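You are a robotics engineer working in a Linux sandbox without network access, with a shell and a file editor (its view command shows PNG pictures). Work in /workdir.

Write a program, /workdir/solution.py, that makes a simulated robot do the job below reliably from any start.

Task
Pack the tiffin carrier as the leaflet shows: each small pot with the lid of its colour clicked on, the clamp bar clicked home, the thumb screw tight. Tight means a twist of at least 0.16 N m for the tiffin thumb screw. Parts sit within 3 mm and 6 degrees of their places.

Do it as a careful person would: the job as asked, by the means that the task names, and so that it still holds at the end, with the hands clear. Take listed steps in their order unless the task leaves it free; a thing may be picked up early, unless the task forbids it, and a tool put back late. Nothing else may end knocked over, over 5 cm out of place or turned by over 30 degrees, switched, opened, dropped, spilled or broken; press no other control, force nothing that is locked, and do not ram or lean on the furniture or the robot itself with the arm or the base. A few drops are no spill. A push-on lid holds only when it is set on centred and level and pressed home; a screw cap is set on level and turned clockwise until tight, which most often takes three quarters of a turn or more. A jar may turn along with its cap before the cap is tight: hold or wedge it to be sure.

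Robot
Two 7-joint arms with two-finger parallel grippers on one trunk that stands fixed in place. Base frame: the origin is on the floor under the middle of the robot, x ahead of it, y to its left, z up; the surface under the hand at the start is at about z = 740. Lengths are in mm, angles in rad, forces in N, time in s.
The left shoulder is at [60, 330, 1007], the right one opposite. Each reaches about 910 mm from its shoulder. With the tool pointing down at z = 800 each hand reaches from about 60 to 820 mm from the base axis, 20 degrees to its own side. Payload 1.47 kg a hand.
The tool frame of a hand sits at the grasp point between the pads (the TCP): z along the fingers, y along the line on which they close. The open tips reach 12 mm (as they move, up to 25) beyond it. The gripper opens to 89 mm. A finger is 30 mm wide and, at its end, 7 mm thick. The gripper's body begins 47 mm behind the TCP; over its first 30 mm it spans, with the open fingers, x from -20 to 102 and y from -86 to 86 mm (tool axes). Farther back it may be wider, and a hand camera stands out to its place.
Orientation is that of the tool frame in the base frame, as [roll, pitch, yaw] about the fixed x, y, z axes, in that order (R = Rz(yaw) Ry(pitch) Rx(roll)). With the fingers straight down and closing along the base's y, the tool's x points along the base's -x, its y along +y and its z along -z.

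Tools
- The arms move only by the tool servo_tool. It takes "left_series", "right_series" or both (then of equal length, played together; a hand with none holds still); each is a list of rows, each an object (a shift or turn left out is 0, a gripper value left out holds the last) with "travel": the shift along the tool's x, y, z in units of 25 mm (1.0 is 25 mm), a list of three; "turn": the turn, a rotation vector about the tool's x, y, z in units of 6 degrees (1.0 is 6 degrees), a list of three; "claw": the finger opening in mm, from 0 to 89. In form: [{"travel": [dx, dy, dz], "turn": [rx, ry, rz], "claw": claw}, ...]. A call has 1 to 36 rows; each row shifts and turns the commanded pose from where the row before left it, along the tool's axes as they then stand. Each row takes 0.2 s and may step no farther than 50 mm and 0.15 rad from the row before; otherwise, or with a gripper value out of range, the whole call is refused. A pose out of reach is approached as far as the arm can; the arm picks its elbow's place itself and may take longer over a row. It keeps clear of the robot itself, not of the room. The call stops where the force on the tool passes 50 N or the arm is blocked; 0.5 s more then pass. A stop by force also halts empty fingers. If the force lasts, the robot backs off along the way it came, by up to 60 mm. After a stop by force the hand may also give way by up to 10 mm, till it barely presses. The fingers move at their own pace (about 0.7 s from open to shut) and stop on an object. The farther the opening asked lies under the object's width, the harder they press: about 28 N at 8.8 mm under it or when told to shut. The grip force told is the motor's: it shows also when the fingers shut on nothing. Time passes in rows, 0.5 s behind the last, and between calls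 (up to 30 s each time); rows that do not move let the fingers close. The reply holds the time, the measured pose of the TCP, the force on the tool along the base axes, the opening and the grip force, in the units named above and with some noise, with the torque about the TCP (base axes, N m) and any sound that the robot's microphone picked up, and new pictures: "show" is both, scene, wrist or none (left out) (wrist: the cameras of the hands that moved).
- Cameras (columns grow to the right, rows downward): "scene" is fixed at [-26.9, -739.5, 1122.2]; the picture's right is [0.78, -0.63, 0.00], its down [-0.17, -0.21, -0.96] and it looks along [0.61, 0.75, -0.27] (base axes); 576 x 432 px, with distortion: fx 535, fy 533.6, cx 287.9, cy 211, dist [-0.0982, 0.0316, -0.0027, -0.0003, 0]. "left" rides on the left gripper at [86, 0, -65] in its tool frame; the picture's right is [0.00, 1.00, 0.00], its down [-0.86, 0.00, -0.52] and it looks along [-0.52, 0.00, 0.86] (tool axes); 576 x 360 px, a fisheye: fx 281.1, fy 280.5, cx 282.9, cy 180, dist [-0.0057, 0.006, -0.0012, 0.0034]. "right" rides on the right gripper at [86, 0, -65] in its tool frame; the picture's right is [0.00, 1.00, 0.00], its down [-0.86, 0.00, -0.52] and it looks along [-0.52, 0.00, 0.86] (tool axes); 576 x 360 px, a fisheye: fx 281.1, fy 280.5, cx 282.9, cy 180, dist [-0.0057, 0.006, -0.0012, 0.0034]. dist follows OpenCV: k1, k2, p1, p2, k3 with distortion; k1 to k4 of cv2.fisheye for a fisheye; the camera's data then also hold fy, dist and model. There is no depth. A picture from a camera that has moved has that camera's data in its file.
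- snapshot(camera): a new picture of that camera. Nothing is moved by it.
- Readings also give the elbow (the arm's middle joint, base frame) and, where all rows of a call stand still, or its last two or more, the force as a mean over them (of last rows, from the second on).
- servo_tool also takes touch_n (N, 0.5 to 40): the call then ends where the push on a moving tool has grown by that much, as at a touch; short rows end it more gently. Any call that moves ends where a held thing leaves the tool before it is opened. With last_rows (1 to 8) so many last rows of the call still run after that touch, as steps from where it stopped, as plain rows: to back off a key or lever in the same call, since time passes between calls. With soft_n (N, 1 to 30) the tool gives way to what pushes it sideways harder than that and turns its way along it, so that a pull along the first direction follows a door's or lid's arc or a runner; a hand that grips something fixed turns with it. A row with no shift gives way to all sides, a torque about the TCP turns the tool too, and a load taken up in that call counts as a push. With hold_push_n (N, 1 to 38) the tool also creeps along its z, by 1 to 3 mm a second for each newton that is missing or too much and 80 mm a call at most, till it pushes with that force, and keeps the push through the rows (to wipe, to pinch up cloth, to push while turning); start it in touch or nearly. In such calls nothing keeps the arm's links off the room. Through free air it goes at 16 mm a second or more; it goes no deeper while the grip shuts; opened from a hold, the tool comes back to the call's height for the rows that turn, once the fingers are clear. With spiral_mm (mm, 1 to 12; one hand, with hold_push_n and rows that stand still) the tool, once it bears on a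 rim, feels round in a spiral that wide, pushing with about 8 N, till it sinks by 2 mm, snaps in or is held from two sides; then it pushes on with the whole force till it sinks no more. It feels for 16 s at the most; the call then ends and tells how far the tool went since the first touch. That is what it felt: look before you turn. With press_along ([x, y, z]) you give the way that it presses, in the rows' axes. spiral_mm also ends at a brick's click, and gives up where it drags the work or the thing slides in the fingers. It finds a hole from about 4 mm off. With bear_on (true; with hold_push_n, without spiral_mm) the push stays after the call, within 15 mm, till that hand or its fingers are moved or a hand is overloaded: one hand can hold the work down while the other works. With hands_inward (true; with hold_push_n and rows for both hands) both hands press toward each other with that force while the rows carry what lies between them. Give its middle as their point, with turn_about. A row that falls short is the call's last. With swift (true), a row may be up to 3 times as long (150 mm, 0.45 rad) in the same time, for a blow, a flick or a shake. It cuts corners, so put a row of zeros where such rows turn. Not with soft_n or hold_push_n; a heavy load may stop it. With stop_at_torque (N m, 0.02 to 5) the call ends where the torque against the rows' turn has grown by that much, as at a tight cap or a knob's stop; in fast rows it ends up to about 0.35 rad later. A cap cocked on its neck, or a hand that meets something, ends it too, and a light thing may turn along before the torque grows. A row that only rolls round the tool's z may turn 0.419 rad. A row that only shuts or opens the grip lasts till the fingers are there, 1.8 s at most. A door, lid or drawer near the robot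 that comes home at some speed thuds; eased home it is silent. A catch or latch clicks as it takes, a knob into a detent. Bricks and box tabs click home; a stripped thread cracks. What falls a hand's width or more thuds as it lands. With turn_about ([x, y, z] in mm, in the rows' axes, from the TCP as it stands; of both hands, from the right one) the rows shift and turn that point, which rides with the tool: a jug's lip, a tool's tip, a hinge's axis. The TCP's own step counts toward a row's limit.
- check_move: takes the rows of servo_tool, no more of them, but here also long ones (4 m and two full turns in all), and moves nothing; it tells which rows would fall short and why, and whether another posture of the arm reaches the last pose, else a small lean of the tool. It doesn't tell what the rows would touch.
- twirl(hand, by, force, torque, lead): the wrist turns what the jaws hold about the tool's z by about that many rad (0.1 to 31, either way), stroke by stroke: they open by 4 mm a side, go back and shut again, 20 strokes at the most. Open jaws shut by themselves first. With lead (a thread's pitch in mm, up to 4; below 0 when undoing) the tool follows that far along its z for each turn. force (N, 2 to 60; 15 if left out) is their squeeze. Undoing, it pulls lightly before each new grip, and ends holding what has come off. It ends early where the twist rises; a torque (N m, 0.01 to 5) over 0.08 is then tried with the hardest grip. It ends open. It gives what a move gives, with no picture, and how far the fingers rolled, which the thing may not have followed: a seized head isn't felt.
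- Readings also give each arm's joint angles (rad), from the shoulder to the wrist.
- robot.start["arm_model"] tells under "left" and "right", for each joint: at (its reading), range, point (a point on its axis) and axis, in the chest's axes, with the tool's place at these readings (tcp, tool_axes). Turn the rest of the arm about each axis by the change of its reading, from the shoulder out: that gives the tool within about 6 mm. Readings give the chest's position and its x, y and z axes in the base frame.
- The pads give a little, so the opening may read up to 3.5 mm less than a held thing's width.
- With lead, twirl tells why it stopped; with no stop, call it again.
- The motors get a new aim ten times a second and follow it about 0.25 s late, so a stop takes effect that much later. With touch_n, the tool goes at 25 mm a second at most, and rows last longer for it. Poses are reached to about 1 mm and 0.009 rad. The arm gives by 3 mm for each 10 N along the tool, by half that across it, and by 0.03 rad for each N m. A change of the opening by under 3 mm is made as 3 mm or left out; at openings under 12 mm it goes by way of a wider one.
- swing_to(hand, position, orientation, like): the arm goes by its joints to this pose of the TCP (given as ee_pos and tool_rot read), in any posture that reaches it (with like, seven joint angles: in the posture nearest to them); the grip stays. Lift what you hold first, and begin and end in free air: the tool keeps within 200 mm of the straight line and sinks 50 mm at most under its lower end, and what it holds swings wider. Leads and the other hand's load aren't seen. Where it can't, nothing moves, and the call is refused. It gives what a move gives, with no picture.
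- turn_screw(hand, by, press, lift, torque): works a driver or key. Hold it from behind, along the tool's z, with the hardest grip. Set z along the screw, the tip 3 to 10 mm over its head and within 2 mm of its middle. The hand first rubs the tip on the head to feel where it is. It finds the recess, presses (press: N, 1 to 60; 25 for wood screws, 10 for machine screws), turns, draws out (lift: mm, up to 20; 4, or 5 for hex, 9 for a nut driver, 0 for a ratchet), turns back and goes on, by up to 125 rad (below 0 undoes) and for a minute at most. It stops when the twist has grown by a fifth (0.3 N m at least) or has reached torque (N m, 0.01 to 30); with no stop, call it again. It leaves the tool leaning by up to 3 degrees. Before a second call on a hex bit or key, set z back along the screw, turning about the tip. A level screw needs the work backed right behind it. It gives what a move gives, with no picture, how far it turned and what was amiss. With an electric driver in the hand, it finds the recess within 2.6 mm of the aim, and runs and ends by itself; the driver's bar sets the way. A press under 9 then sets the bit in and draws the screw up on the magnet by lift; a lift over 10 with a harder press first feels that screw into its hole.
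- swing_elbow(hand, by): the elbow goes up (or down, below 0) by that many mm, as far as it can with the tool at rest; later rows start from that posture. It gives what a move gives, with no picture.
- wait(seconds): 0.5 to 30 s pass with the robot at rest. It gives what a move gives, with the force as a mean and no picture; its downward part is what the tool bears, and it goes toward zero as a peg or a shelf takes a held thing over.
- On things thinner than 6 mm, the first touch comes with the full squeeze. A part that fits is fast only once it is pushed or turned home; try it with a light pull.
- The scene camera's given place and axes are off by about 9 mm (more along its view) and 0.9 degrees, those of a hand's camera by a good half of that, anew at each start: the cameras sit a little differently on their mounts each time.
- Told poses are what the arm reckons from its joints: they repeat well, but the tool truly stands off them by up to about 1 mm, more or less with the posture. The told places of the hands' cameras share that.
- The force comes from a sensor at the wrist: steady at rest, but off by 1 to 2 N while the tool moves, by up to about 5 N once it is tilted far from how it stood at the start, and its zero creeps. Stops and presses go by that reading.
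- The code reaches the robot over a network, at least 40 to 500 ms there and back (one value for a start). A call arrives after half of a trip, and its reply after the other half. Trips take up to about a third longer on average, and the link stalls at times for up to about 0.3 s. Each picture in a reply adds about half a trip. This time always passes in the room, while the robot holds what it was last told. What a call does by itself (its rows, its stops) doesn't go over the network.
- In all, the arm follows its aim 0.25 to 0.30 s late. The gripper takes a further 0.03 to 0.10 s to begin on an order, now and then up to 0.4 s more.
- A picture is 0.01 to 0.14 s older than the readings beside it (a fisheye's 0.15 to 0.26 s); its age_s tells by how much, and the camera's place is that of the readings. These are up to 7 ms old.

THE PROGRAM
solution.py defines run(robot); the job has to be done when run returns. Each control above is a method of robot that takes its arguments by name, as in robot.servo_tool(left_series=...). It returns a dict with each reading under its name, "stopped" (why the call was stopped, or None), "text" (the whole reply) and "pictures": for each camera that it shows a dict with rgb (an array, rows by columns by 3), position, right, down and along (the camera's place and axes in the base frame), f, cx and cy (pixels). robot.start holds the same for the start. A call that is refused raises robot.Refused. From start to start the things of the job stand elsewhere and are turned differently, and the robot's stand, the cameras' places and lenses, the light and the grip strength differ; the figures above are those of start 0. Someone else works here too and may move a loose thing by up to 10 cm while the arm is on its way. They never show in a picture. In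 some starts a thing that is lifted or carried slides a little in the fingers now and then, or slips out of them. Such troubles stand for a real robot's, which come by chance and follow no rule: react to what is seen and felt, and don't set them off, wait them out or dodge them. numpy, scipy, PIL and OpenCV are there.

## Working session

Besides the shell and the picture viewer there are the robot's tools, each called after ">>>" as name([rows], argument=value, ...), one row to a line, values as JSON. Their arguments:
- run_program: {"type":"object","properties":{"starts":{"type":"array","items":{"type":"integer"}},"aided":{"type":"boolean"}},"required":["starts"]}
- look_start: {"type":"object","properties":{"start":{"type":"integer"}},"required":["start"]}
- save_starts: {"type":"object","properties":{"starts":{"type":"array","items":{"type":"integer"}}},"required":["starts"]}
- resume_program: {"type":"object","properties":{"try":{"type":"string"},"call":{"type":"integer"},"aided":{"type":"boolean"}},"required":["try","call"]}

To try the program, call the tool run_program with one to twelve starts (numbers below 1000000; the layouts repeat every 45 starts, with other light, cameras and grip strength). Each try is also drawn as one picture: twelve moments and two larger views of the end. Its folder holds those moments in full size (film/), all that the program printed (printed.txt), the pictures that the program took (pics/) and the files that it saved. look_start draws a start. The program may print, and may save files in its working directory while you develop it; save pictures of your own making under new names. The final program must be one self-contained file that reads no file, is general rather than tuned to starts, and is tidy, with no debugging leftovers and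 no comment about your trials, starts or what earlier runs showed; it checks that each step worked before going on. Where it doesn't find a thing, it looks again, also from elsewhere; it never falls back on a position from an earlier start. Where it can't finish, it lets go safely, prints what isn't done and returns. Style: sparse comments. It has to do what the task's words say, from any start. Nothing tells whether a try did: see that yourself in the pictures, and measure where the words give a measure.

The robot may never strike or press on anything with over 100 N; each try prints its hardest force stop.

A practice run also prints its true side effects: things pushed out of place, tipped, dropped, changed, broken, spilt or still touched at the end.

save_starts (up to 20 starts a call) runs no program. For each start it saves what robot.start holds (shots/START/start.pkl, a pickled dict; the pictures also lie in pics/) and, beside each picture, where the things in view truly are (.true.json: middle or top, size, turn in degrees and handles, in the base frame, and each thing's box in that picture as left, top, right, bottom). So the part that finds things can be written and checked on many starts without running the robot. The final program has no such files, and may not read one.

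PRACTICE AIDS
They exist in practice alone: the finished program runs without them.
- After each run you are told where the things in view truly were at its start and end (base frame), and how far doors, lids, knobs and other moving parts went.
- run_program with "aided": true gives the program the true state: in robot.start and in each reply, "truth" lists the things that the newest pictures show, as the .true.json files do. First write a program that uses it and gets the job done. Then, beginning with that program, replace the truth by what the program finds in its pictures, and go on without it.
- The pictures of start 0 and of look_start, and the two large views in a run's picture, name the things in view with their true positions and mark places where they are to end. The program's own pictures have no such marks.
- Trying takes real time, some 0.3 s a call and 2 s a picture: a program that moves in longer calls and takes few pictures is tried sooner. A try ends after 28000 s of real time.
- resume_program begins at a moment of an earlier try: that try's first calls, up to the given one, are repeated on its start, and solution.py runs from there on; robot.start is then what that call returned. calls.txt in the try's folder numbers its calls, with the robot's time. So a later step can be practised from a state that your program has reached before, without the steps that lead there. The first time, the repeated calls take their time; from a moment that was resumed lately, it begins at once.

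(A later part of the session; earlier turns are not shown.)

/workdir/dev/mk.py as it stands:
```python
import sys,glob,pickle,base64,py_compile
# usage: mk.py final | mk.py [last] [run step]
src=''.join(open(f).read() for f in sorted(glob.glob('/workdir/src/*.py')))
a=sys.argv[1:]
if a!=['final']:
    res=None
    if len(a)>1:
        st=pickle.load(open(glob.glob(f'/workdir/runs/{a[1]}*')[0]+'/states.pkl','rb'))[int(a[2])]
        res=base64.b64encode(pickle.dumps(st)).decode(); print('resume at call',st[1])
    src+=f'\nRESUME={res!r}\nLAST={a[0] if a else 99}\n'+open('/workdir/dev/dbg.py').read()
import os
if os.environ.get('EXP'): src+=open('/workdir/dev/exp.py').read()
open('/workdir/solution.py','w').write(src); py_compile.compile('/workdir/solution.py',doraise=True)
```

>>> run_program(starts=[86,79,88,81,83,76,73,78], aided=true)

```text
start 86: the program ran to its end; ended at 1643 s after 814 calls; force stops 0; side effects: tf screw on the floor; picture: runs/069_start86/film.png
truly, at the start (base frame, mm): rice tin middle [510.0, 140.0, 774.0], turned 175.0 degrees; dal tin middle [485.0, 340.0, 774.0], turned -90.0 degrees; egg curry tin middle [319.0, 369.0, 774.0], turned -19.0 degrees; divided tin middle [309.0, 174.0, 774.0], turned 138.0 degrees; chutney pot middle [205.0, -53.0, 757.0], turned -94.0 degrees; laddoo middle [322.0, -88.0, 768.0], turned 23.0 degrees; pickle pot middle [325.0, -214.0, 764.0], turned 20.0 degrees; laddoo middle [406.0, -432.0, 768.0], turned -153.0 degrees; tiffin lid middle [563.0, -185.0, 765.0], turned 60.0 degrees; chutney pot lid middle [320.0, 16.0, 758.0], turned -110.0 degrees; pickle pot lid middle [316.0, -370.0, 758.0], turned 56.0 degrees; tiffin clamp bar middle [485.0, -355.0, 770.0], turned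 -90.0 degrees; tiffin thumb screw middle [384.0, -309.0, 767.0], turned 117.0 degrees; tiffin frame middle [450.0, -10.0, 856.0], turned -90.0 degrees; tiffin parts board middle [400.0, -10.0, 757.0], turned -90.0 degrees; tiffin leaflet middle [782.0, 55.0, 873.0], turned -86.0 degrees
truly, at the end (base frame, mm): rice tin middle [449.0, -9.0, 780.0], turned 91.0 degrees; dal tin middle [449.0, -9.0, 820.0], turned 92.0 degrees; egg curry tin middle [449.0, -9.0, 860.0], turned -89.0 degrees; divided tin middle [449.0, -8.0, 900.0], turned 91.0 degrees; tiffin lid middle [449.0, -8.0, 931.0], turned 11.0 degrees; tiffin clamp bar middle [449.0, -9.0, 957.0], turned 92.0 degrees
{'second laddoo', 'thumb screw', 'chutney pot'}
  !! set_aside
  !! TROUBLE 231 staged drop chutney pot
  !! TROUBLE 382 staged drop second laddoo
  !! TROUBLE 435 the second laddoo could not be taken out again
  !! hunt second laddoo
  !! TROUBLE 513 the second laddoo could not be taken out again
  !! hunt second laddoo
  !! TROUBLE 595 the second laddoo could not be taken out again
  !! TROUBLE 705 staged drop thumb screw
  !! TROUBLE 718 the thumb screw is not seen in the bar
  !! hunt thumb screw
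  !! TROUBLE 765 the thumb screw is not found
  !! hunt thumb screw
  !! TROUBLE 812 the thumb screw is not found
Not done: the second laddoo in its place; the thumb screw in the bar; the thumb screw tight
steps done 15 calls 814 shots 222 1813s

start 79: the program ran to its end; ended at 1084 s after 479 calls; force stops 0; side effects: none; picture: runs/069_start79/film.png
truly, at the start (base frame, mm): rice tin middle [527.0, 260.0, 774.0], turned -73.0 degrees; dal tin middle [515.0, 449.0, 774.0], turned 24.0 degrees; egg curry tin middle [326.0, 470.0, 774.0], turned -71.0 degrees; divided tin middle [273.0, 296.0, 774.0], turned 90.0 degrees; chutney pot middle [356.0, -367.0, 757.0], turned -1.0 degrees; laddoo middle [419.0, -226.0, 768.0], turned -88.0 degrees; pickle pot middle [411.0, -332.0, 764.0], turned -159.0 degrees; laddoo middle [277.0, -258.0, 768.0], turned -70.0 degrees; tiffin lid middle [579.0, -160.0, 763.0], turned -7.0 degrees; chutney pot lid middle [435.0, -38.0, 758.0], turned 34.0 degrees; pickle pot lid middle [434.0, -139.0, 758.0], turned -74.0 degrees; tiffin clamp bar middle [485.0, -255.0, 770.0], turned -90.0 degrees; tiffin thumb screw middle [368.0, -268.0, 767.0], turned 52.0 degrees; tiffin frame middle [450.0, 90.0, 856.0], turned -90.0 degrees; tiffin parts board middle [400.0, 90.0, 757.0], turned -90.0 degrees; tiffin leaflet middle [781.0, -8.0, 873.0], turned -85.0 degrees
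truly, at the end (base frame, mm): rice tin middle [449.0, 90.0, 780.0], turned -90.0 degrees; dal tin middle [449.0, 90.0, 820.0], turned 89.0 degrees; egg curry tin middle [449.0, 90.0, 860.0], turned 89.0 degrees; divided tin middle [448.0, 90.0, 900.0], turned -90.0 degrees; chutney pot middle [481.0, 91.0, 895.0], turned 87.0 degrees; laddoo middle [419.0, -226.0, 768.0], turned -88.0 degrees; pickle pot middle [415.0, 89.0, 895.0], turned -158.0 degrees; laddoo middle [277.0, -258.0, 768.0], turned -70.0 degrees; tiffin lid middle [580.0, -160.0, 762.0], turned -7.0 degrees; chutney pot lid middle [435.0, -38.0, 758.0], turned 35.0 degrees; pickle pot lid middle [434.0, 69.0, 900.0], turned -100.0 degrees; tiffin clamp bar middle [485.0, -255.0, 770.0], turned -90.0 degrees; tiffin thumb screw middle [370.0, -268.0, 767.0], turned 9.0 degrees
{'pickle pot lid', 'chutney pot lid'}
  !! set_aside
  !! TROUBLE 243 staged drop pickle pot lid
  !! TROUBLE 294 the pickle pot lid could not be taken out again
  !! hunt pickle pot lid
  !! TROUBLE 385 the pickle pot lid could not be taken out again
  !! hunt pickle pot lid
  !! TROUBLE 476 the pickle pot lid could not be taken out again
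Not done: the pickle pot lid clicked on; the chutney pot lid clicked on; the closed pots centred; the first laddoo in its place; the second laddoo in its place; the pots still in their places; the lid on; the clamp bar clicked home; the thumb screw in the bar; the thumb screw tight
steps done 7 calls 479 shots 143 1172s

start 88: the program ran to its end; ended at 941 s after 448 calls; force stops 0; side effects: none; picture: runs/069_start88/film.png
truly, at the start (base frame, mm): rice tin middle [684.0, 249.0, 771.0], turned -92.0 degrees; dal tin middle [649.0, 451.0, 774.0], turned 139.0 degrees; egg curry tin middle [424.0, 512.0, 774.0], turned 22.0 degrees; divided tin middle [394.0, 254.0, 774.0], turned -69.0 degrees; chutney pot middle [396.0, 128.0, 764.0], turned 168.0 degrees; laddoo middle [419.0, -201.0, 768.0], turned 103.0 degrees; pickle pot middle [516.0, -26.0, 764.0], turned 18.0 degrees; laddoo middle [482.0, -433.0, 758.0], turned -143.0 degrees; tiffin lid middle [646.0, -74.0, 765.0], turned 64.0 degrees; chutney pot lid middle [438.0, -28.0, 758.0], turned 127.0 degrees; pickle pot lid middle [358.0, -294.0, 758.0], turned -174.0 degrees; tiffin clamp bar middle [585.0, -255.0, 770.0], turned -90.0 degrees; tiffin thumb screw middle [410.0, -341.0, 756.0], turned -19.0 degrees; tiffin frame middle [550.0, 90.0, 856.0], turned -90.0 degrees; tiffin parts board middle [500.0, 90.0, 757.0], turned -90.0 degrees
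truly, at the end (base frame, mm): rice tin middle [545.0, 86.0, 780.0], turned -91.0 degrees; dal tin middle [544.0, 86.0, 820.0], turned 89.0 degrees; egg curry tin middle [544.0, 86.0, 860.0], turned -91.0 degrees; divided tin middle [545.0, 86.0, 900.0], turned -91.0 degrees; chutney pot middle [577.0, 85.0, 895.0], turned 118.0 degrees; laddoo middle [419.0, -201.0, 768.0], turned 103.0 degrees; pickle pot middle [512.0, 86.0, 895.0], turned 17.0 degrees; laddoo middle [482.0, -433.0, 758.0], turned -143.0 degrees; tiffin lid middle [646.0, -74.0, 765.0], turned 64.0 degrees; chutney pot lid middle [438.0, -28.0, 758.0], turned 127.0 degrees; pickle pot lid middle [541.0, 51.0, 889.0], turned 11.0 degrees; tiffin clamp bar middle [585.0, -255.0, 770.0], turned -90.0 degrees; tiffin thumb screw middle [409.0, -341.0, 756.0], turned -27.0 degrees
{'chutney pot lid', 'pickle pot lid'}
  !! set_aside
  !! TROUBLE 224 staged drop pickle pot lid
  !! TROUBLE 271 the pickle pot lid could not be taken out again
  !! hunt pickle pot lid
  !! TROUBLE 358 the pickle pot lid could not be taken out again
  !! hunt pickle pot lid
  !! TROUBLE 445 the pickle pot lid could not be taken out again
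Not done: the pickle pot lid clicked on; the chutney pot lid clicked on; the closed pots centred; the first laddoo in its place; the second laddoo in its place; the pots still in their places; the lid on; the clamp bar clicked home; the thumb screw in the bar; the thumb screw tight
steps done 7 calls 448 shots 140 1063s

start 81: the program ran to its end; ended at 1077 s after 491 calls; force stops 0; side effects: none; picture: runs/069_start81/film.png
truly, at the start (base frame, mm): rice tin middle [509.0, 212.0, 774.0], turned 77.0 degrees; dal tin middle [545.0, 432.0, 774.0], turned 120.0 degrees; egg curry tin middle [354.0, 485.0, 772.0], turned 80.0 degrees; divided tin middle [299.0, 222.0, 774.0], turned 89.0 degrees; chutney pot middle [432.0, -358.0, 764.0], turned -139.0 degrees; laddoo middle [381.0, -188.0, 768.0], turned -169.0 degrees; pickle pot middle [205.0, -58.0, 757.0], turned -93.0 degrees; laddoo middle [371.0, -128.0, 768.0], turned 144.0 degrees; tiffin lid middle [485.0, -140.0, 765.0], turned -90.0 degrees; chutney pot lid middle [408.0, -283.0, 758.0], turned 52.0 degrees; pickle pot lid middle [320.0, -5.0, 758.0], turned -86.0 degrees; tiffin clamp bar middle [485.0, -305.0, 770.0], turned -90.0 degrees; tiffin thumb screw middle [292.0, -198.0, 767.0], turned 23.0 degrees; tiffin frame middle [450.0, 40.0, 856.0], turned -90.0 degrees; tiffin parts board middle [400.0, 40.0, 757.0], turned -90.0 degrees; tiffin leaflet middle [745.0, -59.0, 873.0], turned -79.0 degrees
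truly, at the end (base frame, mm): rice tin middle [448.0, 41.0, 780.0], turned -89.0 degrees; dal tin middle [448.0, 40.0, 820.0], turned 90.0 degrees; egg curry tin middle [448.0, 40.0, 860.0], turned -88.0 degrees; divided tin middle [448.0, 40.0, 900.0], turned 92.0 degrees; chutney pot middle [481.0, 41.0, 895.0], turned 152.0 degrees; laddoo middle [381.0, -188.0, 768.0], turned -169.0 degrees; pickle pot middle [415.0, 38.0, 895.0], turned -90.0 degrees; laddoo middle [371.0, -128.0, 768.0], turned 144.0 degrees; tiffin lid middle [485.0, -140.0, 765.0], turned -90.0 degrees; chutney pot lid middle [408.0, -283.0, 758.0], turned 52.0 degrees; pickle pot lid middle [454.0, 74.0, 895.0], turned -12.0 degrees; tiffin clamp bar middle [485.0, -305.0, 770.0], turned -90.0 degrees; tiffin thumb screw middle [294.0, -198.0, 767.0], turned 5.0 degrees
{'chutney pot lid', 'pickle pot lid'}
  !! set_aside
  !! set_aside
  !! TROUBLE 267 staged drop pickle pot lid
  !! TROUBLE 314 the pickle pot lid could not be taken out again
  !! hunt pickle pot lid
  !! TROUBLE 401 the pickle pot lid could not be taken out again
  !! hunt pickle pot lid
  !! TROUBLE 488 the pickle pot lid could not be taken out again
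Not done: the pickle pot lid clicked on; the chutney pot lid clicked on; the closed pots centred; the first laddoo in its place; the second laddoo in its place; the pots still in their places; the lid on; the clamp bar clicked home; the thumb screw in the bar; the thumb screw tight
steps done 7 calls 491 shots 147 1179s

start 83: the program ran to its end; ended at 1372 s after 650 calls; force stops 0; side effects: none; picture: runs/069_start83/film.png
truly, at the start (base frame, mm): rice tin middle [546.0, 238.0, 774.0], turned -6.0 degrees; dal tin middle [528.0, 505.0, 774.0], turned 93.0 degrees; egg curry tin middle [358.0, 513.0, 774.0], turned -11.0 degrees; divided tin middle [370.0, 265.0, 774.0], turned -90.0 degrees; chutney pot middle [461.0, -248.0, 764.0], turned 156.0 degrees; laddoo middle [286.0, 55.0, 768.0], turned -18.0 degrees; pickle pot middle [341.0, -41.0, 764.0], turned -161.0 degrees; laddoo middle [291.0, -315.0, 768.0], turned 16.0 degrees; tiffin lid middle [605.0, -105.0, 765.0], turned 92.0 degrees; chutney pot lid middle [388.0, 50.0, 758.0], turned -1.0 degrees; pickle pot lid middle [318.0, 129.0, 758.0], turned -105.0 degrees; tiffin clamp bar middle [535.0, -255.0, 770.0], turned -90.0 degrees; tiffin thumb screw middle [374.0, -256.0, 767.0], turned -61.0 degrees; tiffin frame middle [500.0, 90.0, 856.0], turned -90.0 degrees; tiffin parts board middle [450.0, 90.0, 757.0], turned -90.0 degrees
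truly, at the end (base frame, mm): rice tin middle [496.0, 90.0, 780.0], turned 90.0 degrees; dal tin middle [496.0, 90.0, 820.0], turned 90.0 degrees; egg curry tin middle [497.0, 92.0, 862.0], turned -89.0 degrees; divided tin middle [496.0, 90.0, 902.0], turned -89.0 degrees; tiffin lid middle [496.0, 88.0, 933.0], turned 42.0 degrees; tiffin clamp bar middle [497.0, 90.0, 957.0], turned -89.0 degrees; tiffin thumb screw middle [617.0, 223.0, 756.0], turned -57.0 degrees
{'second laddoo', 'chutney pot', 'thumb screw'}
  !! TROUBLE 182 staged drop chutney pot
  !! set_aside
  !! TROUBLE 346 staged drop second laddoo
  !! TROUBLE 395 the second laddoo does not sit in its place
  !! set_aside
  !! TROUBLE 519 staged drop thumb screw
  !! TROUBLE 532 the thumb screw is not seen in the bar
  !! hunt thumb screw
  !! TROUBLE 593 the thumb screw could not be gripped
  !! TROUBLE 647 the thumb screw could not be gripped
Not done: the thumb screw in the bar; the thumb screw tight
steps done 15 calls 650 shots 168 1573s

start 76: the program ran to its end; ended at 1060 s after 477 calls; force stops 0; side effects: none; picture: runs/069_start76/film.png
truly, at the start (base frame, mm): rice tin middle [558.0, 154.0, 774.0], turned 171.0 degrees; dal tin middle [595.0, 374.0, 774.0], turned -148.0 degrees; egg curry tin middle [337.0, 402.0, 774.0], turned -104.0 degrees; divided tin middle [370.0, 165.0, 774.0], turned -90.0 degrees; chutney pot middle [299.0, -392.0, 764.0], turned -64.0 degrees; laddoo middle [415.0, -160.0, 768.0], turned 13.0 degrees; pickle pot middle [384.0, -263.0, 764.0], turned 136.0 degrees; laddoo middle [289.0, -274.0, 768.0], turned 100.0 degrees; tiffin lid middle [627.0, -258.0, 763.0], turned -82.0 degrees; chutney pot lid middle [294.0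, -138.0, 758.0], turned -26.0 degrees; pickle pot lid middle [486.0, -123.0, 758.0], turned 159.0 degrees; tiffin clamp bar middle [535.0, -355.0, 770.0], turned -90.0 degrees; tiffin thumb screw middle [364.0, -169.0, 767.0], turned -13.0 degrees; tiffin frame middle [500.0, -10.0, 856.0], turned -90.0 degrees; tiffin parts board middle [450.0, -10.0, 757.0], turned -90.0 degrees
truly, at the end (base frame, mm): rice tin middle [499.0, -9.0, 780.0], turned 89.0 degrees; dal tin middle [499.0, -9.0, 820.0], turned -91.0 degrees; egg curry tin middle [499.0, -8.0, 860.0], turned -91.0 degrees; divided tin middle [499.0, -8.0, 900.0], turned -91.0 degrees; chutney pot middle [536.0, -8.0, 895.0], turned -55.0 degrees; laddoo middle [415.0, -160.0, 768.0], turned 13.0 degrees; pickle pot middle [469.0, -8.0, 895.0], turned 125.0 degrees; laddoo middle [289.0, -274.0, 768.0], turned 100.0 degrees; tiffin lid middle [628.0, -258.0, 763.0], turned -82.0 degrees; chutney pot lid middle [294.0, -138.0, 758.0], turned -26.0 degrees; pickle pot lid middle [502.0, 25.0, 889.0], turned 166.0 degrees; tiffin clamp bar middle [535.0, -355.0, 770.0], turned -90.0 degrees; tiffin thumb screw middle [366.0, -170.0, 767.0], turned -45.0 degrees
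{'chutney pot lid', 'pickle pot lid'}
  !! TROUBLE 123 stopped in row 12 (left hand): the arm was blocked (forearm on something outside); the commanded pos
  !! set_aside
  !! TROUBLE 253 staged drop pickle pot lid
  !! TROUBLE 300 the pickle pot lid could not be taken out again
  !! hunt pickle pot lid
  !! TROUBLE 387 the pickle pot lid could not be taken out again
  !! hunt pickle pot lid
  !! TROUBLE 474 the pickle pot lid could not be taken out again
Not done: the pickle pot lid clicked on; the chutney pot lid clicked on; the closed pots centred; the first laddoo in its place; the second laddoo in its place; the pots still in their places; the lid on; the clamp bar clicked home; the thumb screw in the bar; the thumb screw tight
steps done 7 calls 477 shots 144 1179s

start 73: the program ran to its end; ended at 1031 s after 432 calls; force stops 0; side effects: none; picture: runs/069_start73/film.png
truly, at the start (base frame, mm): rice tin middle [535.0, 215.0, 774.0], turned -90.0 degrees; dal tin middle [554.0, 402.0, 774.0], turned -55.0 degrees; egg curry tin middle [334.0, 394.0, 774.0], turned -78.0 degrees; divided tin middle [370.0, 215.0, 774.0], turned -90.0 degrees; chutney pot middle [253.0, -245.0, 757.0], turned 81.0 degrees; laddoo middle [385.0, -120.0, 768.0], turned 50.0 degrees; pickle pot middle [454.0, -387.0, 764.0], turned -94.0 degrees; laddoo middle [349.0, -33.0, 768.0], turned -54.0 degrees; tiffin lid middle [627.0, -292.0, 763.0], turned -97.0 degrees; chutney pot lid middle [292.0, 49.0, 758.0], turned 111.0 degrees; pickle pot lid middle [303.0, -131.0, 758.0], turned -12.0 degrees; tiffin clamp bar middle [535.0, -305.0, 770.0], turned -90.0 degrees; tiffin thumb screw middle [463.0, -208.0, 767.0], turned 13.0 degrees; tiffin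 frame middle [500.0, 40.0, 856.0], turned -90.0 degrees; tiffin parts board middle [450.0, 40.0, 757.0], turned -90.0 degrees
truly, at the end (base frame, mm): rice tin middle [499.0, 40.0, 780.0], turned 90.0 degrees; dal tin middle [498.0, 39.0, 820.0], turned -90.0 degrees; egg curry tin middle [498.0, 40.0, 860.0], turned 90.0 degrees; divided tin middle [498.0, 40.0, 900.0], turned -90.0 degrees; chutney pot middle [253.0, -245.0, 757.0], turned 81.0 degrees; laddoo middle [385.0, -120.0, 768.0], turned 50.0 degrees; pickle pot middle [465.0, 33.0, 903.0], turned -74.0 degrees; laddoo middle [349.0, -33.0, 768.0], turned -54.0 degrees; tiffin lid middle [628.0, -292.0, 763.0], turned -97.0 degrees; chutney pot lid middle [292.0, 49.0, 758.0], turned 111.0 degrees; pickle pot lid middle [303.0, -131.0, 758.0], turned -12.0 degrees; tiffin clamp bar middle [535.0, -305.0, 770.0], turned -90.0 degrees; tiffin thumb screw middle [463.0, -208.0, 767.0], turned 13.0 degrees
{'first laddoo', 'chutney pot', 'second laddoo', 'pickle pot'}
  !! TROUBLE 168 staged drop pickle pot
  !! TROUBLE 219 the pickle pot could not be taken out again
  !! hunt pickle pot
  !! hunt pickle pot
  !! TROUBLE 324 the pickle pot could not be taken out again
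  !! hunt pickle pot
  !! hunt pickle pot
  !! TROUBLE 429 the pickle pot could not be taken out again
Not done: the pickle pot in its compartment; the chutney pot in its compartment; the pickle pot lid clicked on; the chutney pot lid clicked on; the closed pots centred; the first laddoo in its place; the second laddoo in its place; the pots still in their places; the lid on; the clamp bar clicked home; the thumb screw in the bar; the thumb screw tight
steps done 5 calls 432 shots 144 1146s

start 78: the program ran to its end; ended at 1770 s after 792 calls; force stops 0; side effects: none; picture: runs/069_start78/film.png
truly, at the start (base frame, mm): rice tin middle [485.0, 265.0, 774.0], turned -90.0 degrees; dal tin middle [561.0, 480.0, 774.0], turned 119.0 degrees; egg curry tin middle [350.0, 538.0, 772.0], turned -160.0 degrees; divided tin middle [305.0, 235.0, 774.0], turned -97.0 degrees; chutney pot middle [395.0, -271.0, 764.0], turned 34.0 degrees; laddoo middle [437.0, -432.0, 757.0], turned -13.0 degrees; pickle pot middle [264.0, 64.0, 764.0], turned -148.0 degrees; laddoo middle [345.0, 17.0, 768.0], turned -20.0 degrees; tiffin lid middle [523.0, -87.0, 765.0], turned 3.0 degrees; chutney pot lid middle [313.0, -157.0, 758.0], turned 27.0 degrees; pickle pot lid middle [350.0, 95.0, 758.0], turned 67.0 degrees; tiffin clamp bar middle [485.0, -255.0, 770.0], turned -90.0 degrees; tiffin thumb screw middle [315.0, -78.0, 767.0], turned 16.0 degrees; tiffin frame middle [450.0, 90.0, 856.0], turned -90.0 degrees; tiffin parts board middle [400.0, 90.0, 757.0], turned -90.0 degrees; tiffin leaflet middle [710.0, 44.0, 873.0], turned -92.0 degrees
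truly, at the end (base frame, mm): rice tin middle [449.0, 89.0, 780.0], turned 90.0 degrees; dal tin middle [449.0, 89.0, 820.0], turned 90.0 degrees; egg curry tin middle [449.0, 90.0, 860.0], turned 90.0 degrees; divided tin middle [450.0, 90.0, 900.0], turned -90.0 degrees; laddoo middle [452.0, 59.0, 900.0], turned -96.0 degrees; tiffin lid middle [450.0, 90.0, 931.0], turned -18.0 degrees; chutney pot lid middle [483.0, 90.0, 904.0], turned -3.0 degrees; pickle pot lid middle [416.0, 90.0, 904.0], turned 146.0 degrees; tiffin clamp bar middle [450.0, 90.0, 957.0], turned -90.0 degrees; tiffin thumb screw middle [450.0, 90.0, 964.0], turned -52.0 degrees
{'chutney pot', 'pickle pot', 'second laddoo', 'first laddoo'}
  !! TROUBLE 167 staged drop pickle pot
  !! TROUBLE 204 staged drop chutney pot
  !! set_aside
  !! TROUBLE 361 staged drop first laddoo
  !! TROUBLE 396 staged drop second laddoo
  !! TROUBLE 476 the second laddoo could not be taken out again
  !! hunt second laddoo
  !! TROUBLE 555 the second laddoo could not be taken out again
  !! hunt second laddoo
  !! TROUBLE 633 the second laddoo could not be taken out again
Not done: the second laddoo in its place
steps done 17 calls 792 shots 186 2148s
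```

```bash
cd /workdir && cp -r src src_069 && python3 dev/mk.py final && wc -l solution.py src/*.py && ls runs | tail -30
```

```text
  2035 solution.py
    73 src/a_head.py
    11 src/b_dims.py
   202 src/c_arm.py
   220 src/d_view.py
   111 src/e_shapes.py
    72 src/f_maps.py
   341 src/g_things.py
   295 src/h_scene.py
   710 src/m_job.py
  4070 total
063_start186
063_start76
063_start78
063_start79
063_start81
064_start38
064_start39
064_start40
064_start41
064_start42
064_start43
064_start44
065_start86
066_start41
066_start83
066_start87
066_start88
067_start41
068_start79
068_start81
068_start86
068_start88
069_start73
069_start76
069_start78
069_start79
069_start81
069_start83
069_start86
069_start88
```

```bash
cd /workdir && ls runs/069_start83 && grep -n "nested\|lower\|TROUBLE\|on top" runs/069_start83/log.txt | head -60; echo; cat runs/069_start83/printed.txt | tail -40
```

```text
calls.txt
film
film.png
log.txt
pics
printed.txt
shots.pkl
solution.py
states.pkl
141:    lower True want [499.8  89.5 758.3] got [500.   89.8 758.7]
152:    nested True (array([498.6,  90.5, 757. ]), array([ 0.1, -0.5]), np.float32(0.82)) [498.9  90.2 758.3] err [-0.1 -0.8  0.8] dyaw 0.5 tilt 0/0
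197:    lower True want [498.8  89.8 798.3] got [498.6  89.3 798.9]
208:    nested True (array([497.8,  89.2, 797.7]), array([-0.8,  1. ]), np.float32(0.75)) [497.6  89.8 798.3] err [-0.4 -0.2  0.8] dyaw 0.1 tilt 0/0
251:    lower True want [498.   89.3 838.3] got [497.6  88.7 840.3]
262:    nested True (array([496.6,  88.9, 838. ]), array([0.4, 0.5]), np.float32(0.79)) [496.8  89.1 838.3] err [-0.2 -0.9  0.8] dyaw 0.9 tilt 0/0
306:    lower True want [497.4  89.2 878.3] got [498.7  89.1 879.5]
317:    nested True (array([497.3,  87.9, 878.1]), array([0.2, 0.9]), np.float32(0.76)) [497.5  88.1 878.3] err [-0.5 -0.9  0.8] dyaw 0.6 tilt 0/0
358:    lower True want [464.6  89.1 883.3] got [464.3  90.  882.9]
404:  !! TROUBLE 182 staged drop chutney pot
417:    on top True chutney pot [533.5  97.6 883.3] err [-0.5 -0.4  0.3] dyaw 0.0 tilt 0/0
473:    lower True want [464.7  90.4 899.3] got [465.   90.3 899.2]
526:    lower True want [346.1  -4.6 752. ] got [346.6  -5.1 751.9]
566:    lower True want [529.3  87.2 899.3] got [529.4  86.6 898.4]
664:    lower True want [497.8  54.3 883.3] got [497.7  55.4 885.1]
709:  !! TROUBLE 346 staged drop second laddoo
721:    on top True second laddoo [508.6 125.2 883.3] err [-0.4 -0.8  0.3] dyaw 0.0 tilt 0/77
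767:    lower True want [497.4 121.6 883.3] got [497.7 122.6 885.2]
788:  !! TROUBLE 395 the second laddoo does not sit in its place
862:    lower True want [497.7  90.2 918.3] got [497.9  90.3 917.8]
876:    nested True (array([498. ,  90.3, 917.9]), array([-0.3,  0.2]), np.float64(0.82)) [498.2  90.3 918.3] err [0.2 0.3 0.3] dyaw 0.0 tilt 0/0
914:    lower False want [498.4  89.9 950. ] got [498.6  90.8 961.2]
927:    lower True want [498.4  89.9 950. ] got [498.4  90.1 950.5]
991:    lower True want [ 330.2 -244.6  766.8] got [ 330.9 -245.   766.8]
1027:  !! TROUBLE 519 staged drop thumb screw
1038:    on top False thumb screw [494.7  66.2 752. ] err [-124.9 -157.   -15.7] dyaw 0.0 tilt 13/92
1052:  !! TROUBLE 532 the thumb screw is not seen in the bar
1191:  !! TROUBLE 593 the thumb screw could not be gripped
1321:  !! TROUBLE 647 the thumb screw could not be gripped

{'second laddoo', 'chutney pot', 'thumb screw'}
  !! TROUBLE 182 staged drop chutney pot
  !! set_aside
  !! TROUBLE 346 staged drop second laddoo
  !! TROUBLE 395 the second laddoo does not sit in its place
  !! set_aside
  !! TROUBLE 519 staged drop thumb screw
  !! TROUBLE 532 the thumb screw is not seen in the bar
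  !! hunt thumb screw
  !! TROUBLE 593 the thumb screw could not be gripped
  !! TROUBLE 647 the thumb screw could not be gripped
Not done: the thumb screw in the bar; the thumb screw tight
steps done 15 calls 650 shots 168 1573s
```

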